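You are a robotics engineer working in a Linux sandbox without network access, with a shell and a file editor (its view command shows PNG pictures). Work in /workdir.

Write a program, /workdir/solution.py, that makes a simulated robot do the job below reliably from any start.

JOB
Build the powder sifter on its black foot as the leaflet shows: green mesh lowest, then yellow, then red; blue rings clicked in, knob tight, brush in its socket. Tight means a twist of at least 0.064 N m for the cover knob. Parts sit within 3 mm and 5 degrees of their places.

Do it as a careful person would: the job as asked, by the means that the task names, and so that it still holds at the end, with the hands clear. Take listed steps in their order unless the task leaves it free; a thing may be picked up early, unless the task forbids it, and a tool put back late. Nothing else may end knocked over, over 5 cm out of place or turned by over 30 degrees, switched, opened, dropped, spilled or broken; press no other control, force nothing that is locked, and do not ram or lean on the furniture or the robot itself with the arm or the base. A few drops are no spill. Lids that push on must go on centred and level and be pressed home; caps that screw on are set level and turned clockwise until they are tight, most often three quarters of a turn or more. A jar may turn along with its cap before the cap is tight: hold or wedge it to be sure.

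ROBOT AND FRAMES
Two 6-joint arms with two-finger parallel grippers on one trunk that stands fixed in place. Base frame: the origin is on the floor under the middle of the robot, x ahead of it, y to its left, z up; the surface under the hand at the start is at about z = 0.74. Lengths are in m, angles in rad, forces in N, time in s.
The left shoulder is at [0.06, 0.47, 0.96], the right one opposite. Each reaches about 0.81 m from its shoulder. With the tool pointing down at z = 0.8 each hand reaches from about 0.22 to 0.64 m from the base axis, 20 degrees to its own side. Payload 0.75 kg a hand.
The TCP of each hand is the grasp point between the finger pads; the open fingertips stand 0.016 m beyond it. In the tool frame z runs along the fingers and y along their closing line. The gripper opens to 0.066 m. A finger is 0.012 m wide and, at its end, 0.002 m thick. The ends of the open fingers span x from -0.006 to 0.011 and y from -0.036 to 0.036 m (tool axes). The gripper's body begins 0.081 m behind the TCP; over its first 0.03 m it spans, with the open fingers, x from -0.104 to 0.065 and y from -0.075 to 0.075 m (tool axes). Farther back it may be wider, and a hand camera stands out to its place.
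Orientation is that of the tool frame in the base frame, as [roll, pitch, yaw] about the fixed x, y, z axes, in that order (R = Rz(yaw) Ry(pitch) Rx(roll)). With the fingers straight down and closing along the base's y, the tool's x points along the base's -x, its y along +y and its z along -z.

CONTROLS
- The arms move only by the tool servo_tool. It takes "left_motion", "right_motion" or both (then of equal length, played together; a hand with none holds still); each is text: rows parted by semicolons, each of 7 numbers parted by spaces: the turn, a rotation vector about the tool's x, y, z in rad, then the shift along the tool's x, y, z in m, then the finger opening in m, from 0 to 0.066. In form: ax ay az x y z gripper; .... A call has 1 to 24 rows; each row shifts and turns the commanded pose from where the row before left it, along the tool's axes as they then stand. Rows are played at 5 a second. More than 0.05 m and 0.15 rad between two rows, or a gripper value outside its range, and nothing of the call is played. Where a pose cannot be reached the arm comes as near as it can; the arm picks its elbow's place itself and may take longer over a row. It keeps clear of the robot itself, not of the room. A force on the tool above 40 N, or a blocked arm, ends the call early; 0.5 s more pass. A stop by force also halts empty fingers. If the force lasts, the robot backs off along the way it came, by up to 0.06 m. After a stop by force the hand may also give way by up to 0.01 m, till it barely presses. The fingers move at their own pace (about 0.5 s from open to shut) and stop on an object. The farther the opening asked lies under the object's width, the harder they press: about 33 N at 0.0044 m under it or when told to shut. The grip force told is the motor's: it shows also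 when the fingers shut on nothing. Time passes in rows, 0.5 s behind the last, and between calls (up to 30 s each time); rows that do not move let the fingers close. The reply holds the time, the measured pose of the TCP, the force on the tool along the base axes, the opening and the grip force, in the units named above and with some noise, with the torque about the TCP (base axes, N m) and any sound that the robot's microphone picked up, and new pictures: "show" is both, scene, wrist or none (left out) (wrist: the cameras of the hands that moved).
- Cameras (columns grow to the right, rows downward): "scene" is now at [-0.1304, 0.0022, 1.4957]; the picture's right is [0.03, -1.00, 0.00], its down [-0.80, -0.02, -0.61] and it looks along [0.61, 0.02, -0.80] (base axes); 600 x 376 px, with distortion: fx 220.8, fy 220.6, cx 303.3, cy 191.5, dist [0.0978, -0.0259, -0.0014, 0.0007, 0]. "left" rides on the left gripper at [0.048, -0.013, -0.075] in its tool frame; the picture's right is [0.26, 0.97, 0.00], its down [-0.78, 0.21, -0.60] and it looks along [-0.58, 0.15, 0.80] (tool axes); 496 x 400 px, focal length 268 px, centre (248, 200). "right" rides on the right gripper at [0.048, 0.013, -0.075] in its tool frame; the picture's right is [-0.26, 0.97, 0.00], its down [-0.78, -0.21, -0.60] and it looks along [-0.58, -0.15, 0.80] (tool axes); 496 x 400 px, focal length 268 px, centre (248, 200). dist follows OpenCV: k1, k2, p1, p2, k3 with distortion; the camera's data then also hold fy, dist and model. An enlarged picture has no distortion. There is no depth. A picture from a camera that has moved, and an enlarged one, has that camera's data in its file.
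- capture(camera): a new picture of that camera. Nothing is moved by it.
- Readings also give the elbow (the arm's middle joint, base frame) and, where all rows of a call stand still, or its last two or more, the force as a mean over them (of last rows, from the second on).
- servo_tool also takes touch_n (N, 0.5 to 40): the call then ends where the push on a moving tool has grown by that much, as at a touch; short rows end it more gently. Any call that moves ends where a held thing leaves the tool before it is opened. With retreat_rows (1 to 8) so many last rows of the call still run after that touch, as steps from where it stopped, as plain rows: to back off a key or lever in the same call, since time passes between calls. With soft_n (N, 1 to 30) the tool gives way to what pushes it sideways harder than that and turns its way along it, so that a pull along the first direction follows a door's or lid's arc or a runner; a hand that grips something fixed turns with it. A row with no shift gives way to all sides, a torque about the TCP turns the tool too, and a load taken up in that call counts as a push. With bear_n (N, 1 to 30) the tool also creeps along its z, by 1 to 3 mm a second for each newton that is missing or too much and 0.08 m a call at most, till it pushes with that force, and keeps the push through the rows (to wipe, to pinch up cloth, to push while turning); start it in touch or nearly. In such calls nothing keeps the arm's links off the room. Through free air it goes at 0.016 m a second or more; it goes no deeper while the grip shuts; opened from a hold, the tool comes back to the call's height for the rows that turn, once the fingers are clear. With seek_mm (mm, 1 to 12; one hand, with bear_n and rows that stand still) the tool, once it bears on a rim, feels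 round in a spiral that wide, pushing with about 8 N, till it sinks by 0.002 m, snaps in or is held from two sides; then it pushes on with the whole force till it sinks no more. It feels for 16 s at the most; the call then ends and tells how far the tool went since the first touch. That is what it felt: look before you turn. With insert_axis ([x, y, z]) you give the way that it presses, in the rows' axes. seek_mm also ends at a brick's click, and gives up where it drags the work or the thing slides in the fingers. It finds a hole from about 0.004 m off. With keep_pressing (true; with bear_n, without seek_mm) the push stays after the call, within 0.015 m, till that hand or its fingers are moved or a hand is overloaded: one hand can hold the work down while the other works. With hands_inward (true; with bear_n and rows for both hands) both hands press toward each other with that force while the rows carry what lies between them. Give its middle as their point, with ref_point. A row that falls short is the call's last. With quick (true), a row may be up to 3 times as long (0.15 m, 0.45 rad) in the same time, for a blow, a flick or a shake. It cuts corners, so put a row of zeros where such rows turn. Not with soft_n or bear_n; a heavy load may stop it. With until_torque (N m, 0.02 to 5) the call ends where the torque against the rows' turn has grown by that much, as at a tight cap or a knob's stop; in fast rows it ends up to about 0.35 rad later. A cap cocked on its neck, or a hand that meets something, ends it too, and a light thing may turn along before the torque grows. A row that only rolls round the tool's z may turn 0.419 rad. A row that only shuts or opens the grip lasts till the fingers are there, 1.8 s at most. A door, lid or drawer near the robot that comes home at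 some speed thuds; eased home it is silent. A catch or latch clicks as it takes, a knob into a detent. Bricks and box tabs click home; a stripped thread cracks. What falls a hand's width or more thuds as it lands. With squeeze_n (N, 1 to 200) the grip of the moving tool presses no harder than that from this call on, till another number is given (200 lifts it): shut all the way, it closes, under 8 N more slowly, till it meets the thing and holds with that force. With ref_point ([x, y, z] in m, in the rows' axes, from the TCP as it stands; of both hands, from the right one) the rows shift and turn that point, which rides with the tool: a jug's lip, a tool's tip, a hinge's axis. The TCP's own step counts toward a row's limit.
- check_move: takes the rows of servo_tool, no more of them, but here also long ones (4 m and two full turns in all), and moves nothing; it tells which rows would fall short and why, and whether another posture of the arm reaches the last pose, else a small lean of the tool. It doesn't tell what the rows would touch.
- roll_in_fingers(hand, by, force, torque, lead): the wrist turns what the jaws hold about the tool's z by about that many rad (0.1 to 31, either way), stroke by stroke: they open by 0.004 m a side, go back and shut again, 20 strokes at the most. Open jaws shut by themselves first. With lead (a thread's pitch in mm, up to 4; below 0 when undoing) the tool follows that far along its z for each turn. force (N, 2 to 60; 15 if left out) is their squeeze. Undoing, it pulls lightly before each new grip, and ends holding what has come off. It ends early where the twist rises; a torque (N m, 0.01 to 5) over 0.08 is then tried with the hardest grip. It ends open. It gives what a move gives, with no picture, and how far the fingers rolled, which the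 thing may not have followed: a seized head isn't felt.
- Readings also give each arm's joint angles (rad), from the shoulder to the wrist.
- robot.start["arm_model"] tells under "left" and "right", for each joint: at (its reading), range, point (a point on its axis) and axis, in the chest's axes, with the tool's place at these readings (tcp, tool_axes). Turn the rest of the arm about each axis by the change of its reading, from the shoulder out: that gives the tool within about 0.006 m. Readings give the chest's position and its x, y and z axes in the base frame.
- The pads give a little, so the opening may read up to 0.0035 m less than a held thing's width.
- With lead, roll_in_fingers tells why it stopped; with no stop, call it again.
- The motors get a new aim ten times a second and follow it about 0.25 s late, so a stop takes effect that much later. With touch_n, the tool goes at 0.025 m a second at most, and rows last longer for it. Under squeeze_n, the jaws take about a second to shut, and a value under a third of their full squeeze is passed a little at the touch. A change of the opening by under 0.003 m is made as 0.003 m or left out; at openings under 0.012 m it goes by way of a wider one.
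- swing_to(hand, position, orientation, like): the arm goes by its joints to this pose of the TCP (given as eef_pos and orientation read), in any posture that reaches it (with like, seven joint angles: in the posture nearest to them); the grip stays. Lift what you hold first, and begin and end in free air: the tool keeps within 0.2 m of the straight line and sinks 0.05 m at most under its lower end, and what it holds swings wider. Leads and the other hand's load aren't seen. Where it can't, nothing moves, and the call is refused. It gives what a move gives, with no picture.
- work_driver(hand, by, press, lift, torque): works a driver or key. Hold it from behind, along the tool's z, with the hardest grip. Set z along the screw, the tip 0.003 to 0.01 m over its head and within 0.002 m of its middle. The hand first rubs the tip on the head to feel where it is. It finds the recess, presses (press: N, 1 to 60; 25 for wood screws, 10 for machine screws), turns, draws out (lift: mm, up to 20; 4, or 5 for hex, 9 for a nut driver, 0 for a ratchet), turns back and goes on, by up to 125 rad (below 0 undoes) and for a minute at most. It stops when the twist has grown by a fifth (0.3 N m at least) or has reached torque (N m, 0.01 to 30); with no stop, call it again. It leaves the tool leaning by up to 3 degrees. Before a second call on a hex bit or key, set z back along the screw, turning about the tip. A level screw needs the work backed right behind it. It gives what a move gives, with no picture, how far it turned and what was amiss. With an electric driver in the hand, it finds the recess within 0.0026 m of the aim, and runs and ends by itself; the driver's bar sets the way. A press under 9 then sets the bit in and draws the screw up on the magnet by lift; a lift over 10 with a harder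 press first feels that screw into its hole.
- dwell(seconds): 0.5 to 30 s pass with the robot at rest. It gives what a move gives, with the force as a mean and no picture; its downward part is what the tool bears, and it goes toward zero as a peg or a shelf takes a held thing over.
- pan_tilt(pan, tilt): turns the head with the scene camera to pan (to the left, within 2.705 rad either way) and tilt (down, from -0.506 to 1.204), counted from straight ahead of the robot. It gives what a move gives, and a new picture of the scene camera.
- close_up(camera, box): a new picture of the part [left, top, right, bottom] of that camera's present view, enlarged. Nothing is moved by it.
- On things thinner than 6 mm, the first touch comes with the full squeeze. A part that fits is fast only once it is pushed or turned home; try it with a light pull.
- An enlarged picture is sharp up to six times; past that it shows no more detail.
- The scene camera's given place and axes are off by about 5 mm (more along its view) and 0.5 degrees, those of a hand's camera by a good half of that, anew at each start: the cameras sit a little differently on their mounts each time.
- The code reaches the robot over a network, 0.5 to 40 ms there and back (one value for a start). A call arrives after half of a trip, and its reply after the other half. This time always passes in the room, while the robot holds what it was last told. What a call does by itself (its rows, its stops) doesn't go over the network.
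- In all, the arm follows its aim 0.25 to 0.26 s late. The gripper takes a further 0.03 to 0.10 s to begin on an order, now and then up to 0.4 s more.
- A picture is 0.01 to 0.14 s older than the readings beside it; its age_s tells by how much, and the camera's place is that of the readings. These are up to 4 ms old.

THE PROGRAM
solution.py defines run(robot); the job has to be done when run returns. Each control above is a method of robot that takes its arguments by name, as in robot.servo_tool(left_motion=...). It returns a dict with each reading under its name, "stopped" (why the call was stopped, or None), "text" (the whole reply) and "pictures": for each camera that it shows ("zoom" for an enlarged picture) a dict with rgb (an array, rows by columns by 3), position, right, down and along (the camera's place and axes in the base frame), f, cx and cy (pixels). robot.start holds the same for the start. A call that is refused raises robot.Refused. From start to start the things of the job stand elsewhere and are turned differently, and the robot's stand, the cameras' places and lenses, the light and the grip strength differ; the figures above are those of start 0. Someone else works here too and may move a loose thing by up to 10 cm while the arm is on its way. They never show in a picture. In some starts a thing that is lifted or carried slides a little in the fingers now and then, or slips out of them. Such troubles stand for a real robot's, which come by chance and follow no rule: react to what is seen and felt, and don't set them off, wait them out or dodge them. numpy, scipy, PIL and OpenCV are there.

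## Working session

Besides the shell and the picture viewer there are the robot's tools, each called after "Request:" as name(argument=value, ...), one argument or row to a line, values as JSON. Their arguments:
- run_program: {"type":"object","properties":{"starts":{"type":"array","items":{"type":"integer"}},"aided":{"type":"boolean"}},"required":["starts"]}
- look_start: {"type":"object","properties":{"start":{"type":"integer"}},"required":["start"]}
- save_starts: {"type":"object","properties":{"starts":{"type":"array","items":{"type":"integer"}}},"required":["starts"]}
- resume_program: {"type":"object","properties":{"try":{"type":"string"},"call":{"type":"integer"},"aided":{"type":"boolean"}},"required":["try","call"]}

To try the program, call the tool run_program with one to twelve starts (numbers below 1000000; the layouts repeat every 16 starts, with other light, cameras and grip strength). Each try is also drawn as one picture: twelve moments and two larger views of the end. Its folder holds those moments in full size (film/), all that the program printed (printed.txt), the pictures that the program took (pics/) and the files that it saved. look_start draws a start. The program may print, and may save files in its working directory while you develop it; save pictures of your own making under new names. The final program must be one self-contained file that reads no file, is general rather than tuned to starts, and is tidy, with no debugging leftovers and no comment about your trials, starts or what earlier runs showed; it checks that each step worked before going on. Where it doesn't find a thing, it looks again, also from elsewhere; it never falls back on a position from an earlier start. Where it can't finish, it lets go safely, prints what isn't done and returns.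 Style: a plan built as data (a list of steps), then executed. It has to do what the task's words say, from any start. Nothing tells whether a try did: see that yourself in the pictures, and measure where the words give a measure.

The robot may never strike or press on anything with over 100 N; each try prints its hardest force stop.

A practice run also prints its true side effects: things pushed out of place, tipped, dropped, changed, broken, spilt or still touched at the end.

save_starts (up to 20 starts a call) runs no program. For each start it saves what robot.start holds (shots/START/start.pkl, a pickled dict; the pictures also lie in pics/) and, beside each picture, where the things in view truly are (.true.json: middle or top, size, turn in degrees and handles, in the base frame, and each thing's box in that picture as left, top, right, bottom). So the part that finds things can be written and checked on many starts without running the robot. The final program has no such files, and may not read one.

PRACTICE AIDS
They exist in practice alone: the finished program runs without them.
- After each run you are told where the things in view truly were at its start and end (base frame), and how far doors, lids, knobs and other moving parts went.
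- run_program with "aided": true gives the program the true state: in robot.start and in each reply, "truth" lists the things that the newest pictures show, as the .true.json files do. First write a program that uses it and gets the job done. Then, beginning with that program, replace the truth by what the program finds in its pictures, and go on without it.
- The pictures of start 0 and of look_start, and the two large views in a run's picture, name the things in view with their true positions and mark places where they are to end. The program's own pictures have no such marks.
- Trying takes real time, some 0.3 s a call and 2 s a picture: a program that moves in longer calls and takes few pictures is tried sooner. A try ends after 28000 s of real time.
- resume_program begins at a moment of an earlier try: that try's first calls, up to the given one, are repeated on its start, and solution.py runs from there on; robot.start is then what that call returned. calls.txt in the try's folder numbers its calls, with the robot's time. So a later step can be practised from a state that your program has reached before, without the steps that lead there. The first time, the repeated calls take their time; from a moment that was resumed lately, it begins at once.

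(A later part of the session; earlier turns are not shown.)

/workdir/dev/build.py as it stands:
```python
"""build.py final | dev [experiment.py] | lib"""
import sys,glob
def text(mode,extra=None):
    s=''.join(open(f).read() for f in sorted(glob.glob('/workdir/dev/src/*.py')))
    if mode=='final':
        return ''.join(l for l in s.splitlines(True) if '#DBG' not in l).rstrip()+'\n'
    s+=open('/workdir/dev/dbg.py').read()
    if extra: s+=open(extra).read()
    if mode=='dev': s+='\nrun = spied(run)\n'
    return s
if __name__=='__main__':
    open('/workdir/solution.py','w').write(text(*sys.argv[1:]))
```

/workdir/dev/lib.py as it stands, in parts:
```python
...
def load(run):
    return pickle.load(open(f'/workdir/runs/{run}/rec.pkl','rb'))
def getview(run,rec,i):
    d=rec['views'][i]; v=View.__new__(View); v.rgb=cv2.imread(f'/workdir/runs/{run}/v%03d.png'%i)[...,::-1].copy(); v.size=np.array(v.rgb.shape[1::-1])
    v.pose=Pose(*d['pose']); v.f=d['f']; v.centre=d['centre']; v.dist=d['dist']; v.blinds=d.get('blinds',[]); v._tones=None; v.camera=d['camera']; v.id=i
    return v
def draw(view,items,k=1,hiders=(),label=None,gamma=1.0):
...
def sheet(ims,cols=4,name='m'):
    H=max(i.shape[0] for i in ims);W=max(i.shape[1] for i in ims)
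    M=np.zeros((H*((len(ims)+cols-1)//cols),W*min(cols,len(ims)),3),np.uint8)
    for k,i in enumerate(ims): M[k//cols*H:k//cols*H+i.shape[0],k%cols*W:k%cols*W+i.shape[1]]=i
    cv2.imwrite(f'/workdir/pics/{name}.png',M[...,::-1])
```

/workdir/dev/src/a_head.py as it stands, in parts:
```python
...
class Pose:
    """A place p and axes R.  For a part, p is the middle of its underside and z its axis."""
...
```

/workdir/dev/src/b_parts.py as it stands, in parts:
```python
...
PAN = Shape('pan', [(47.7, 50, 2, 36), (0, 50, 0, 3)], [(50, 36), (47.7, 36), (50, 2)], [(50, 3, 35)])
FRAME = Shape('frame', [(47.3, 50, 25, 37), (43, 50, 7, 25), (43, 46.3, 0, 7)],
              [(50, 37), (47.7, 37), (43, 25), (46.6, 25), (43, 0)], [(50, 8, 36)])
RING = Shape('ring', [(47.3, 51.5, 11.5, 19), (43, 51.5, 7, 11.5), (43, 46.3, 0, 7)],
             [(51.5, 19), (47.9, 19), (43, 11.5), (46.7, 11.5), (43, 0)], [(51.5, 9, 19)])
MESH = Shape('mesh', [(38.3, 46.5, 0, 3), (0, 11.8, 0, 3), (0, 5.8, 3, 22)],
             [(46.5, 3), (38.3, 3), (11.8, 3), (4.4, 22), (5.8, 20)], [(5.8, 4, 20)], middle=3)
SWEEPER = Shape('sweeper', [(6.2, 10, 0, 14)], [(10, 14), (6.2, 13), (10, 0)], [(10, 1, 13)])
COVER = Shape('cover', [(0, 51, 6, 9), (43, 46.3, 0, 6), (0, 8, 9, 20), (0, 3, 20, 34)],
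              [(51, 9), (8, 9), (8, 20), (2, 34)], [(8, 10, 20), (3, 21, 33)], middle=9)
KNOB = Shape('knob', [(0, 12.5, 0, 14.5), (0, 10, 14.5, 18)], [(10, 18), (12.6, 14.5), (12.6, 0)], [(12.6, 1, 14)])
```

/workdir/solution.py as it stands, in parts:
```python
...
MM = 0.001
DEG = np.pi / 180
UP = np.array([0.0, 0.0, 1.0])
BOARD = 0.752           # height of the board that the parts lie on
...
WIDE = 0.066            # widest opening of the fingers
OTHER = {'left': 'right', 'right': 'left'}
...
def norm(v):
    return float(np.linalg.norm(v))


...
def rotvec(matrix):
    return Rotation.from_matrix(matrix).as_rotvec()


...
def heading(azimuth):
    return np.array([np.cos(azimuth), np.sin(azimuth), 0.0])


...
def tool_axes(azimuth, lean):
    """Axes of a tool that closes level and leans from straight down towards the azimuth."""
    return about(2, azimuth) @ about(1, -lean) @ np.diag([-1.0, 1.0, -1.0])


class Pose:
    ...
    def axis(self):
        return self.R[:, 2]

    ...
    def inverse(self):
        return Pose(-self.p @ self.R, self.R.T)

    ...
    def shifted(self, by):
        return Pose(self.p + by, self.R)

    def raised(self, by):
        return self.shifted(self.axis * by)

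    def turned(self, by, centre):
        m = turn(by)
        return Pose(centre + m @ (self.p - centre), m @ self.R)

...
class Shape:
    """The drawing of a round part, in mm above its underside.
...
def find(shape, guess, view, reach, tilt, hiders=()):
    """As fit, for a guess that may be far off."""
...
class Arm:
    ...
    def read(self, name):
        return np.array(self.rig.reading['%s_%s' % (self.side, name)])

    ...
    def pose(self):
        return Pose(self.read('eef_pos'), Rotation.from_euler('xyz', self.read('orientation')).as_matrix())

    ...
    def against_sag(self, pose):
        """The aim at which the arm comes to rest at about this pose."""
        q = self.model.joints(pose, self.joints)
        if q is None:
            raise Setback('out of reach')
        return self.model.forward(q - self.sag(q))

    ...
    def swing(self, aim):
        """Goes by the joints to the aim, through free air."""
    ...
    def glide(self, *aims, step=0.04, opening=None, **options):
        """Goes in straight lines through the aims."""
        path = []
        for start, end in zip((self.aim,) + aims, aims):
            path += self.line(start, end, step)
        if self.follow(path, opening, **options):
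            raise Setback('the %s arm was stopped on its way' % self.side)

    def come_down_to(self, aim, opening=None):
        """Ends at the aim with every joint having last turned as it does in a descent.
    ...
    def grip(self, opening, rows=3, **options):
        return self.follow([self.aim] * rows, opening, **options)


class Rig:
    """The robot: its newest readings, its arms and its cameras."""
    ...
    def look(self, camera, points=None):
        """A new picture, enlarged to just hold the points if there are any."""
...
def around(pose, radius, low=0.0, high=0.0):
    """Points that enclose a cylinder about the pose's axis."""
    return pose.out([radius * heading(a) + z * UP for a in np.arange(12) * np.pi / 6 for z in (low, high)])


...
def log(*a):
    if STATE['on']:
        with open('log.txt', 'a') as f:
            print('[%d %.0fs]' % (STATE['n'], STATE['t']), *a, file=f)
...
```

```bash
cd /workdir/dev; cat > t2.py <<'E'
from lib import *
run=sys.argv[1]; rec=load(run)
S={s.name:s for s in (PAN,FRAME,RING,MESH,SWEEPER,COVER,KNOB)}
ims=[]
for i in map(int,sys.argv[2].split(',')):
    v=getview(run,rec,i)
    fs=[f for f in rec['fits'] if f['view']==i and f['shape'] in S]
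    items=[]
    if fs and len(sys.argv)>3:
        f=max(fs,key=lambda f:f['score']); items=[(S[f['shape']],Pose(*f['pose']))]
    ims.append(draw(v,items,label='v%d'%i))
sheet(ims,3)
E
python t2.py 008_start0 0,1,3,4,5,6,7,8,9,10,11,13
```

```text
(no output)
```

View /workdir/pics/m.png

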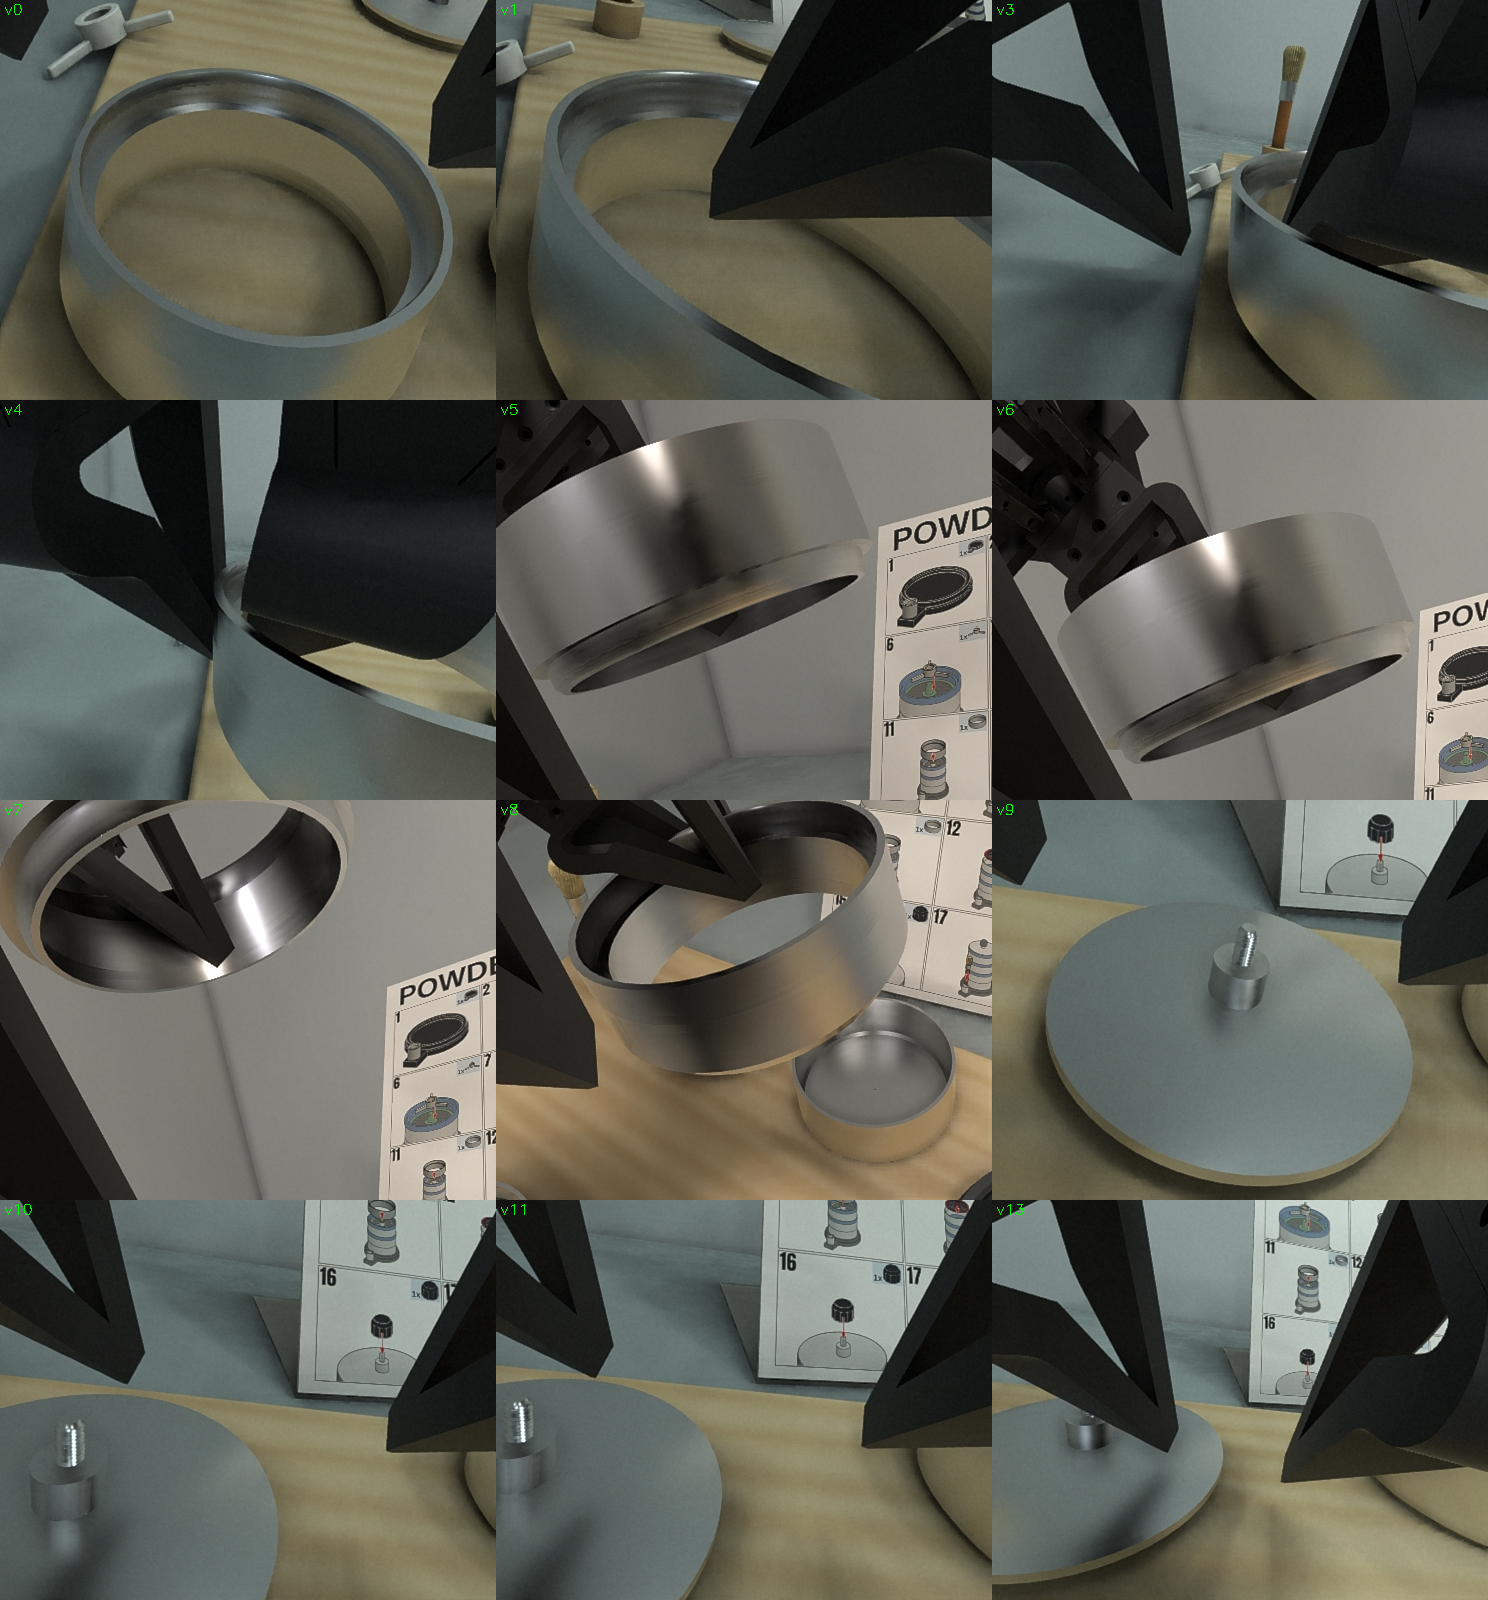

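```bash
cd /workdir/dev; python t2.py 008_start6 1,3,4,5,6,7,8,9,10
```

```text
(no output)
```

View /workdir/pics/m.png

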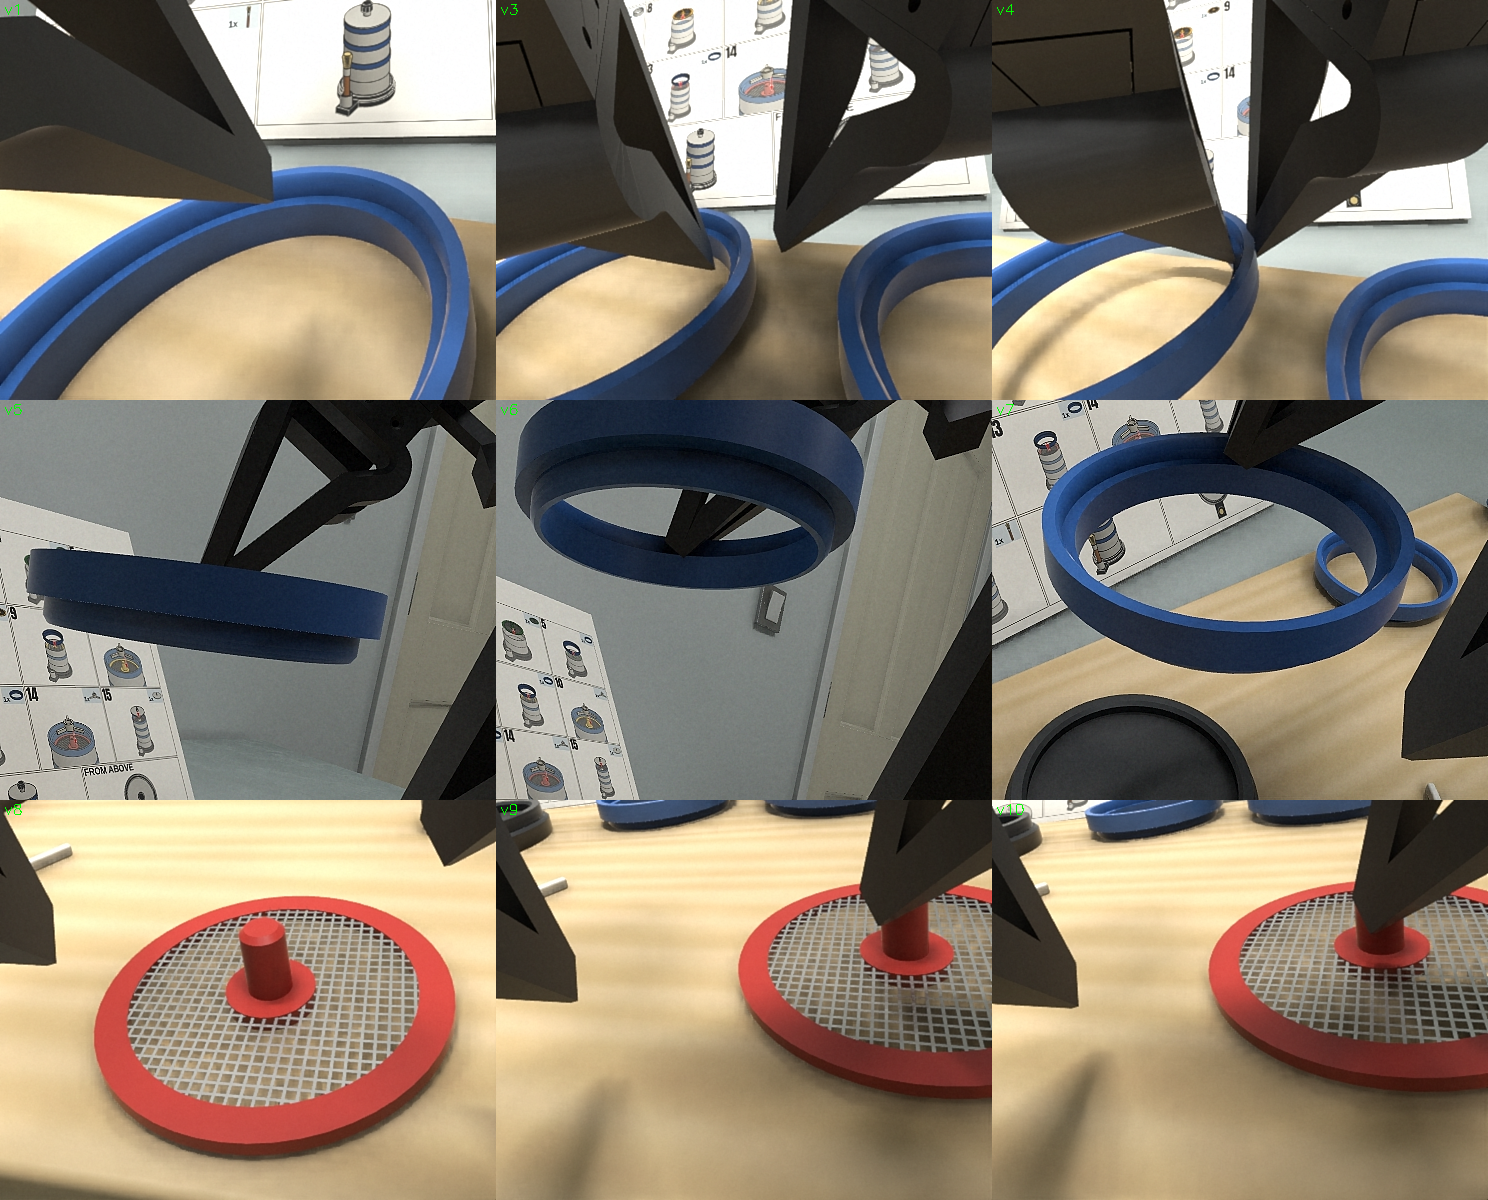

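```bash
cd /workdir/dev; python - <<'E'
import pickle,json,numpy as np
for s in (0,1,2,6,9,10):
    T=json.load(open(f'/workdir/shots/{s}/pics/000_scene.true.json'))
    T=T if isinstance(T,list) else T.get('things',T)
    print(s,[(o['name'][:9],[round(c,3) for c in o['centre'][:2]],o['tilt']) for o in T])
print(T[0])
E
```

```text
0 [('sifter pa', [0.55, 0.025], 0), ('sifter fr', [0.33, 0.025], 0), ('green fin', [0.292, -0.212], 0), ('lump swee', [0.293, -0.086], 0), ('sifter fr', [0.33, 0.153], 0), ('yellow me', [0.373, -0.529], 0), ('lump swee', [0.451, 0.353], 28), ('sifter fr', [0.33, 0.281], 0), ('red coars', [0.307, -0.358], 0), ('lump swee', [0.44, -0.273], 0), ('sifter co', [0.55, 0.153], 0), ('sieve bru', [0.55, 0.281], 0), ('blue clam', [0.55, -0.245], 0), ('blue clam', [0.55, -0.373], 0), ('blue clam', [0.586, -0.519], 0), ('cover kno', [0.468, -0.418], 0)]
1 [('sifter pa', [0.6, 0.125], 0), ('sifter fr', [0.363, 0.079], 0), ('green fin', [0.336, -0.057], 0), ('lump swee', [0.491, 0.168], 0), ('sifter fr', [0.333, 0.249], 0), ('yellow me', [0.436, -0.424], 0), ('lump swee', [0.494, 0.409], 0), ('sifter fr', [0.38, 0.381], 0), ('red coars', [0.345, -0.251], 0), ('lump swee', [0.318, -0.362], 0), ('sifter co', [0.545, 0.29], 0), ('sieve bru', [0.6, 0.381], 0), ('blue clam', [0.6, -0.145], 0), ('blue clam', [0.6, -0.273], 0), ('blue clam', [0.609, -0.436], 0), ('cover kno', [0.488, -0.112], 0)]
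2 [('sifter pa', [0.6, 0.125], 0), ('sifter fr', [0.334, 0.093], 0), ('green fin', [0.341, -0.091], 0), ('lump swee', [0.666, 0.438], 24), ('sifter fr', [0.38, 0.253], 0), ('yellow me', [0.369, -0.45], 0), ('lump swee', [0.483, 0.44], 0), ('sifter fr', [0.346, 0.448], 11), ('red coars', [0.348, -0.234], 0), ('lump swee', [0.489, -0.184], 0), ('sifter co', [0.495, 0.269], 0), ('sieve bru', [0.6, 0.381], 0), ('blue clam', [0.6, -0.145], 0), ('blue clam', [0.6, -0.273], 0), ('blue clam', [0.591, -0.416], 0), ('cover kno', [0.474, -0.375], 0)]
6 [('sifter pa', [0.55, 0.125], 0), ('sifter fr', [0.303, 0.089], 0), ('green fin', [0.278, -0.106], 0), ('lump swee', [0.44, 0.182], 0), ('sifter fr', [0.33, 0.253], 0), ('yellow me', [0.372, -0.438], 0), ('lump swee', [0.467, 0.415], 0), ('sifter fr', [0.339, 0.41], 0), ('red coars', [0.316, -0.252], 0), ('lump swee', [0.392, -0.134], 0), ('sifter co', [0.558, 0.292], 0), ('sieve bru', [0.55, 0.381], 0), ('blue clam', [0.55, -0.145], 0), ('blue clam', [0.55, -0.273], 0), ('blue clam', [0.526, -0.466], 14), ('cover kno', [0.431, -0.316], 0)]
9 [('sifter pa', [0.6, 0.075], 0), ('sifter fr', [0.354, 0.009], 0), ('green fin', [0.38, -0.195], 0), ('lump swee', [0.476, 0.136], 0), ('sifter fr', [0.38, 0.203], 0), ('yellow me', [0.368, -0.501], 0), ('lump swee', [0.518, 0.31], 0), ('sifter fr', [0.38, 0.331], 0), ('red coars', [0.37, -0.343], 0), ('lump swee', [0.476, -0.483], 0), ('sifter co', [0.6, 0.203], 0), ('sieve bru', [0.6, 0.331], 0), ('blue clam', [0.6, -0.195], 0), ('blue clam', [0.6, -0.323], 0), ('blue clam', [0.615, -0.513], 16), ('cover kno', [0.381, -0.11], 0)]
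10 [('sifter pa', [0.504, 0.293], 0), ('sifter fr', [0.331, 0.054], 0), ('green fin', [0.368, -0.085], 0), ('lump swee', [0.436, 0.154], 0), ('sifter fr', [0.363, 0.284], 0), ('yellow me', [0.379, -0.418], 14), ('lump swee', [0.521, 0.436], 0), ('sifter fr', [0.337, 0.487], 11), ('red coars', [0.346, -0.211], 0), ('lump swee', [0.481, -0.126], 0), ('sifter co', [0.647, 0.337], 0), ('sieve bru', [0.6, 0.431], 0), ('blue clam', [0.6, -0.095], 0), ('blue clam', [0.6, -0.223], 0), ('blue clam', [0.597, -0.389], 0), ('cover kno', [0.44, -0.239], 0)]
{'name': 'sifter pan', 'centre': [0.504, 0.293, 0.77], 'size': [0.1, 0.1, 0.036], 'yaw': 178.0, 'tilt': 0, 'foot_top_z': [0.752, 0.788], 'box': [238, 193, 262, 215]}
```

```bash
cd /workdir/dev; cat > x3.py <<'E'
BRUSH = Shape('brush', [(0,6.5,0,65),(0,7.5,65,85),(0,11,85,119)], [(7.5,65),(7.5,85)], [(6.5,25,64),(7.5,66,84)], middle=70)
def grasp_pose(shape, part, az, lean, side, spec=None):
    R = tool_axes(az, lean); h = heading(az)
    r, z, ahead = spec or {'pan': (48.8, 24, 6), 'frame': (46.5, 10, 8), 'ring': (49.5, 15, 3), 'mesh': (0, 10, 3), 'sweeper': (0, 9.5, 2), 'cover': (0, 15, 2), 'knob': (0, 7.5, 3), 'brush': (0, 66, 10)}[shape.name]
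    tip = side * r * MM * R[:, 1] + z * MM * UP + ahead * MM * h * np.tan(lean)
    return part * Pose(tip - 0.016 * R[:, 2], R)
def look_pose(arm, R, target, dist=0.17, off=20*DEG):
    m = arm.rig.mounts[arm.side]
    sight = R @ np.array([-np.sin(off), 0, np.cos(off)])
    return Pose(target - dist * sight - R @ np.array([m.p[0], 0, m.p[2]]), R)
def truth_near(rig, xy, key):
    c = [np.array(o['centre'][:2]) for o in rig.reading['truth'] if key in o['name']]
    return min(c, key=lambda p: norm(p - xy)) if c else xy
def pick(rig, side, shape, key, xy, az, lean, wall, opening, spec):
    arm = rig.arms[side]
    for attempt in range(3):
        part = Pose([*xy, BOARD])
        g = grasp_pose(shape, part, az, lean, wall, spec)
        lp = look_pose(arm, g.R, part.raised(shape.middle).p, 0.17 if shape is not BRUSH else 0.2)
        arm.swing(arm.against_sag(lp.shifted(0.05*UP)))
        arm.glide(arm.against_sag(lp), opening=WIDE)
        v = rig.look(side, around(part, max(shape.radius, 0.03) + 0.015, 0, shape.height))
        part = find(shape, part, v, 0.02, 2*DEG).pose
        if shape.radius < 0.02: part = Pose(part.p)
        up = 0.024 if shape is not BRUSH else 0.0
        g = grasp_pose(shape, part, az, lean, wall, spec)
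        arm.come_down_to(arm.against_sag(g.shifted(up*UP)))
        moved = False
        for i in range(3):
            v = rig.look(side, around(part, shape.radius + 0.008, 0, shape.height))
            now = truth_near(rig, xy, key)
            if norm(now - xy) > 0.008:
                moved = True; xy = now; log('MOVED'); break
            part = find(shape, part, v, 0.007, 2*DEG).pose
            if shape.radius < 0.02: part = Pose(part.p)
            g = grasp_pose(shape, part, az, lean, wall, spec)
            miss = g.p + up*UP - arm.pose.p; rot = rotvec(g.R @ arm.pose.R.T)
            log('miss', miss*1e3, rot/DEG, 'q', arm.joints)
            if norm(miss[:2]) < 0.0012 or i == 2: break
            arm.come_down_to(arm.aim.turned(rot, arm.aim.p).shifted(miss))
        if not moved: break
        arm.glide(arm.aim.shifted(0.05*UP))
    arm.grip(opening, 2)
    arm.glide(arm.aim.shifted((g.p - arm.pose.p)[2]*UP), step=0.006)
    log('at grasp', (arm.pose.p - g.p)*1e3, arm.read('wrist_force'))
    if shape.radius < 0.02: rig.look(side)
    arm.grip(0.0, 4); log('width', arm.width, arm.read('grip_force'), arm.read('wrist_force'))
    held = arm.pose.inverse() * part
    down = arm.aim
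    arm.glide(arm.aim.shifted(0.04*UP), step=0.015); log('width', arm.width, arm.read('wrist_force'))
    v = rig.look(side)
    return held, down
def show(rig, side, shape, held, lean, views):
    arm, eye = rig.arms[side], rig.arms[OTHER[side]]
    s = 1 if side == 'left' else -1
    spot = np.array([0.47, 0.0, 0.9])
    R = tool_axes(-s*0.85, lean)
    arm.glide(arm.aim.shifted(0.08*UP))
    arm.swing(arm.against_sag(Pose(spot - R @ held.p, R)))
    part = arm.pose * held
    log('expected', part.p, part.axis[:2]/DEG)
    v = rig.look('scene', around(part, shape.radius + 0.012, -0.01, shape.height + 0.01))
    try: find(shape, part, v, 0.02, 5*DEG)
    except Setback as e: log(e)
    log('truth', [(o['name'], o['centre'], o['tilt']) for o in rig.reading['truth'] if o['centre'][2] > 0.85])
    for below, z in [((0, 0.3*shape.height), (20*DEG, 0), (-35*DEG, shape.middle))[i] for i in views]:
        l = 45*DEG if below >= 0 else 30*DEG
        try:
            eye.swing(eye.against_sag(look_pose(eye, tool_axes(s*0.85, l), part.raised(z).p, 0.21, 90*DEG + below - l)))
            v = rig.look(eye.side, around(part, shape.radius + 0.016, -0.016, shape.height + 0.016))
            find(shape, part, v, 0.015, 5*DEG)
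        except Setback as e: log(e)
    eye.swing(Pose([0.3, -s*0.35, 1.0], tool_axes(0, 0)))
def run(robot):
    rig = Rig(robot)
    def home(side): rig.arms[side].swing(Pose([0.3, 0.35 if side == 'left' else -0.35, 1.0], tool_axes(0, 0)))
    for side in OTHER: home(side)
    def where(name, k=0): return np.array([o['centre'][:2] for o in robot.start['truth'] if name in o['name'] and o['tilt'] == 0][k])
    n = {0.025: 0, 0.079: 1, 0.089: 6, 0.009: 9}[round(float(where('frame')[1]), 3)]
    A = (0, 1, 2)
    jobs = {0: [('left', FRAME, 'frame', 2, 0.2, 35, 1, 0.03, (46.5, 21, 3), (2,)), ('left', FRAME, 'frame', 1, -0.1, 35, -1, 0.025, (48.8, 30, 5), (2,)),
                ('left', FRAME, 'frame', 0, -0.3, 42, -1, 0.03, (46.5, 22, 3), (2,)), ('left', FRAME, 'frame', 2, 0.2, 15, 1, 0.03, (46.5, 14, 5), (2,))],
            6: [('right', MESH, 'red', 0, 0.0, 35, 0, 0.04, None, A), ('left', COVER, 'cover', 0, -0.3, 35, 0, 0.04, None, A), ('left', PAN, 'pan', 0, -0.6, 35, 1, 0.03, None, A)],
            1: [('right', KNOB, 'knob', 0, 0.2, 35, 0, 0.05, None, A), ('left', SWEEPER, 'sweeper', 0, -0.1, 35, 0, 0.04, None, A), ('left', BRUSH, 'brush', 0, -0.2, 35, 0, 0.05, None, A)],
            9: []}[n]
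    if n == 9:
        foot = Pose([0.545, -0.06, 0.752])
        for side, s in (('left', 1), ('right', -1)):
            arm, eye = rig.arms[side], rig.arms[OTHER[side]]
            for az, lean, off in ((-s*0.7, 20, 20), (-s*0.9, 35, 25), (-s*0.3, 40, 35)):
                arm.swing(arm.against_sag(look_pose(arm, tool_axes(az, lean*DEG), foot.p + [-0.015, 0, 0.015], 0.2, off*DEG)))
                rig.look(side, around(foot.shifted([-0.015, 0, 0]), 0.085, 0, 0.03))
                rig.look(side, around(foot.shifted([-0.08, 0, 0]), 0.03, 0, 0.035))
            arm.swing(Pose([0.5, -0.06+s*0.2, 0.87], tool_axes(-s*0.6, 0)))
            for w in (0.066, 0.045, 0.025, 0.012, 0.0):
                arm.grip(w); rig.look(side); rig.look(side, around(arm.pose, w/2 + 0.008, -0.012, 0.02))
            arm.swing(Pose([0.47, 0, 0.9], tool_axes(-s*0.8, 30*DEG)))
            for dist, r, back, el in ((0.2, 0.04, 0.02, 0), (0.3, 0.15, 0.08, 0), (0.2, 0.04, 0.02, 25)):
                try:
                    t = arm.pose.raised(-back)
                    eye.swing(eye.against_sag(look_pose(eye, tool_axes(s*0.8, 45*DEG), t.p, dist, (45-el)*DEG)))
                    rig.look(eye.side, around(t, r, -r, r))
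                except Setback as e: log(e)
            arm.grip(WIDE)
            home('left'); home('right')
    for side, shape, key, k, az, lean, wall, opening, spec, views in jobs:
        arm = rig.arms[side]; lean = lean*DEG
        log('==', shape.name, spec)
        try:
            rig.look('scene'); xy = truth_near(rig, where(key, k), key)
            held, down = pick(rig, side, shape, key, xy, az, lean, wall, opening, spec)
            show(rig, side, shape, held, lean, views)
            arm.swing(down.shifted(0.1*UP)); arm.come_down_to(down.shifted(0.03*UP)); arm.glide(down.shifted(0.001*UP), step=0.008); arm.grip(opening)
            arm.glide(down.shifted(0.1*UP))
        except Setback as e: log('SETBACK', e)
        home(side)
E
python build.py dev x3.py; python -c "import ast;ast.parse(open('/workdir/solution.py').read())"
```

```text
(no output)
```

Request:
run_program(
  starts=[0,1,6,9],
  aided=true,
)

```text
start 0: the program ran to its end; ended at 111 s after 101 calls; force stops 0; side effects: none; picture: runs/009_start0/film.png
truly, at the start (base frame, m): sifter pan middle [0.55, 0.025, 0.77], turned -90.0 degrees; sifter frame middle [0.33, 0.025, 0.77], turned -90.0 degrees; green fine mesh middle [0.292, -0.212, 0.763], turned 30.0 degrees; lump sweeper middle [0.293, -0.086, 0.759], turned 28.0 degrees; sifter frame middle [0.33, 0.153, 0.77], turned -90.0 degrees; yellow medium mesh middle [0.373, -0.529, 0.763], turned -6.0 degrees; lump sweeper middle [0.451, 0.353, 0.753], turned 150.0 degrees; sifter frame middle [0.33, 0.281, 0.77], turned -90.0 degrees; red coarse mesh middle [0.307, -0.358, 0.763], turned 102.0 degrees; lump sweeper middle [0.44, -0.273, 0.759], turned 133.0 degrees; sifter cover middle [0.55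, 0.153, 0.769], turned -90.0 degrees; sieve brush middle [0.55, 0.281, 0.811], turned -90.0 degrees; blue clamp ring middle [0.55, -0.245, 0.762], turned -90.0 degrees; blue clamp ring middle [0.55, -0.373, 0.762], turned -90.0 degrees; blue clamp ring middle [0.586, -0.519, 0.762], turned -49.0 degrees; cover knob middle [0.468, -0.418, 0.761], turned -178.0 degrees
truly, at the end (base frame, m): sifter pan middle [0.55, 0.025, 0.77], turned -90.0 degrees; sifter frame middle [0.32, 0.028, 0.77], turned -76.0 degrees; green fine mesh middle [0.292, -0.212, 0.763], turned 30.0 degrees; lump sweeper middle [0.293, -0.086, 0.759], turned 28.0 degrees; sifter frame middle [0.322, 0.155, 0.77], turned -82.0 degrees; yellow medium mesh middle [0.373, -0.529, 0.763], turned -6.0 degrees; lump sweeper middle [0.451, 0.353, 0.753], turned 150.0 degrees; sifter frame middle [0.313, 0.287, 0.77], turned -110.0 degrees; red coarse mesh middle [0.307, -0.358, 0.763], turned 102.0 degrees; lump sweeper middle [0.44, -0.273, 0.759], turned 132.0 degrees; sifter cover middle [0.55, 0.153, 0.769], turned -90.0 degrees; sieve brush middle [0.55, 0.281, 0.811], turned -90.0 degrees; blue clamp ring middle [0.55, -0.245, 0.762], turned -90.0 degrees; blue clamp ring middle [0.55, -0.373, 0.762], turned -90.0 degrees; blue clamp ring middle [0.586, -0.519, 0.762], turned -49.0 degrees; cover knob middle [0.468, -0.418, 0.761], turned -178.0 degrees

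start 1: the program ran to its end; ended at 95 s after 96 calls; force stops 0; side effects: none; picture: runs/009_start1/film.png
truly, at the start (base frame, m): sifter pan middle [0.6, 0.125, 0.77], turned -90.0 degrees; sifter frame middle [0.363, 0.079, 0.77], turned 94.0 degrees; green fine mesh middle [0.336, -0.057, 0.763], turned 53.0 degrees; lump sweeper middle [0.491, 0.168, 0.759], turned -102.0 degrees; sifter frame middle [0.333, 0.249, 0.77], turned 8.0 degrees; yellow medium mesh middle [0.436, -0.424, 0.763], turned 28.0 degrees; lump sweeper middle [0.494, 0.409, 0.759], turned -117.0 degrees; sifter frame middle [0.38, 0.381, 0.77], turned -90.0 degrees; red coarse mesh middle [0.345, -0.251, 0.763], turned 87.0 degrees; lump sweeper middle [0.318, -0.362, 0.759], turned 119.0 degrees; sifter cover middle [0.545, 0.29, 0.769], turned -98.0 degrees; sieve brush middle [0.6, 0.381, 0.811], turned -90.0 degrees; blue clamp ring middle [0.6, -0.145, 0.762], turned -90.0 degrees; blue clamp ring middle [0.6, -0.273, 0.762], turned -90.0 degrees; blue clamp ring middle [0.609, -0.436, 0.762], turned -109.0 degrees; cover knob middle [0.488, -0.112, 0.761], turned -92.0 degrees
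truly, at the end (base frame, m): sifter pan middle [0.6, 0.125, 0.77], turned -90.0 degrees; sifter frame middle [0.363, 0.079, 0.77], turned 93.0 degrees; green fine mesh middle [0.336, -0.057, 0.763], turned 53.0 degrees; lump sweeper middle [0.494, 0.165, 0.759], turned -101.0 degrees; sifter frame middle [0.333, 0.249, 0.77], turned 8.0 degrees; yellow medium mesh middle [0.436, -0.424, 0.763], turned 28.0 degrees; lump sweeper middle [0.494, 0.409, 0.759], turned -117.0 degrees; sifter frame middle [0.38, 0.381, 0.77], turned -90.0 degrees; red coarse mesh middle [0.345, -0.251, 0.763], turned 87.0 degrees; lump sweeper middle [0.318, -0.362, 0.759], turned 119.0 degrees; sifter cover middle [0.545, 0.29, 0.769], turned -99.0 degrees; sieve brush middle [0.676, 0.356, 0.757], turned -112.0 degrees; blue clamp ring middle [0.6, -0.145, 0.762], turned -90.0 degrees; blue clamp ring middle [0.6, -0.273, 0.762], turned -90.0 degrees; blue clamp ring middle [0.609, -0.436, 0.762], turned -109.0 degrees; cover knob middle [0.487, -0.114, 0.761], turned -92.0 degrees

start 6: the program ran to its end; ended at 93 s after 89 calls; force stops 0; side effects: none; picture: runs/009_start6/film.png
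truly, at the start (base frame, m): sifter pan middle [0.55, 0.125, 0.77], turned -90.0 degrees; sifter frame middle [0.303, 0.089, 0.77], turned 139.0 degrees; green fine mesh middle [0.278, -0.106, 0.763], turned -12.0 degrees; lump sweeper middle [0.44, 0.182, 0.759], turned -90.0 degrees; sifter frame middle [0.33, 0.253, 0.77], turned -90.0 degrees; yellow medium mesh middle [0.372, -0.438, 0.763], turned 10.0 degrees; lump sweeper middle [0.467, 0.415, 0.759], turned -177.0 degrees; sifter frame middle [0.339, 0.41, 0.77], turned 127.0 degrees; red coarse mesh middle [0.316, -0.252, 0.763], turned 91.0 degrees; lump sweeper middle [0.392, -0.134, 0.759], turned -32.0 degrees; sifter cover middle [0.558, 0.292, 0.769], turned 8.0 degrees; sieve brush middle [0.55, 0.381, 0.811], turned -90.0 degrees; blue clamp ring middle [0.55, -0.145, 0.762], turned -90.0 degrees; blue clamp ring middle [0.55, -0.273, 0.762], turned -90.0 degrees; blue clamp ring middle [0.526, -0.466, 0.76], turned 6.0 degrees; cover knob middle [0.431, -0.316, 0.761], turned 48.0 degrees
truly, at the end (base frame, m): sifter pan middle [0.547, 0.126, 0.77], turned -95.0 degrees; sifter frame middle [0.303, 0.089, 0.77], turned 139.0 degrees; green fine mesh middle [0.278, -0.106, 0.763], turned -12.0 degrees; lump sweeper middle [0.44, 0.182, 0.759], turned -90.0 degrees; sifter frame middle [0.33, 0.253, 0.77], turned -90.0 degrees; yellow medium mesh middle [0.372, -0.438, 0.763], turned 10.0 degrees; lump sweeper middle [0.467, 0.415, 0.759], turned -177.0 degrees; sifter frame middle [0.339, 0.41, 0.77], turned 127.0 degrees; red coarse mesh middle [0.318, -0.247, 0.763], turned 91.0 degrees; lump sweeper middle [0.392, -0.134, 0.759], turned -32.0 degrees; sifter cover middle [0.558,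 0.292, 0.769], turned 9.0 degrees; sieve brush middle [0.555, 0.383, 0.812], turned -93.0 degrees; blue clamp ring middle [0.55, -0.145, 0.762], turned -90.0 degrees; blue clamp ring middle [0.55, -0.273, 0.762], turned -90.0 degrees; blue clamp ring middle [0.526, -0.466, 0.76], turned 6.0 degrees; cover knob middle [0.431, -0.316, 0.761], turned 48.0 degrees

start 9: the program ran to its end; ended at 53 s after 70 calls; force stops 0; side effects: none; picture: runs/009_start9/film.png
truly, at the start (base frame, m): sifter pan middle [0.6, 0.075, 0.77], turned -90.0 degrees; sifter frame middle [0.354, 0.009, 0.77], turned 170.0 degrees; green fine mesh middle [0.38, -0.195, 0.763], turned -90.0 degrees; lump sweeper middle [0.476, 0.136, 0.759], turned 5.0 degrees; sifter frame middle [0.38, 0.203, 0.77], turned -90.0 degrees; yellow medium mesh middle [0.368, -0.501, 0.763], turned 24.0 degrees; lump sweeper middle [0.518, 0.31, 0.759], turned 33.0 degrees; sifter frame middle [0.38, 0.331, 0.77], turned -90.0 degrees; red coarse mesh middle [0.37, -0.343, 0.763], turned 19.0 degrees; lump sweeper middle [0.476, -0.483, 0.759], turned 171.0 degrees; sifter cover middle [0.6, 0.203, 0.769], turned -90.0 degrees; sieve brush middle [0.6, 0.331, 0.811], turned -90.0 degrees; blue clamp ring middle [0.6, -0.195, 0.762], turned -90.0 degrees; blue clamp ring middle [0.6, -0.323, 0.762], turned -90.0 degrees; blue clamp ring middle [0.615, -0.513, 0.761], turned 175.0 degrees; cover knob middle [0.381, -0.11, 0.761], turned -121.0 degrees
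truly, at the end (base frame, m): sifter pan middle [0.6, 0.075, 0.77], turned -90.0 degrees; sifter frame middle [0.354, 0.009, 0.77], turned 170.0 degrees; green fine mesh middle [0.38, -0.195, 0.763], turned -90.0 degrees; lump sweeper middle [0.476, 0.136, 0.759], turned 5.0 degrees; sifter frame middle [0.38, 0.203, 0.77], turned -90.0 degrees; yellow medium mesh middle [0.368, -0.501, 0.763], turned 24.0 degrees; lump sweeper middle [0.518, 0.31, 0.759], turned 33.0 degrees; sifter frame middle [0.38, 0.331, 0.77], turned -90.0 degrees; red coarse mesh middle [0.37, -0.343, 0.763], turned 19.0 degrees; lump sweeper middle [0.476, -0.483, 0.759], turned 171.0 degrees; sifter cover middle [0.6, 0.203, 0.769], turned -90.0 degrees; sieve brush middle [0.6, 0.331, 0.811], turned -90.0 degrees; blue clamp ring middle [0.6, -0.195, 0.762], turned -90.0 degrees; blue clamp ring middle [0.6, -0.323, 0.762], turned -90.0 degrees; blue clamp ring middle [0.615, -0.513, 0.761], turned 175.0 degrees; cover knob middle [0.381, -0.11, 0.761], turned -121.0 degrees
```

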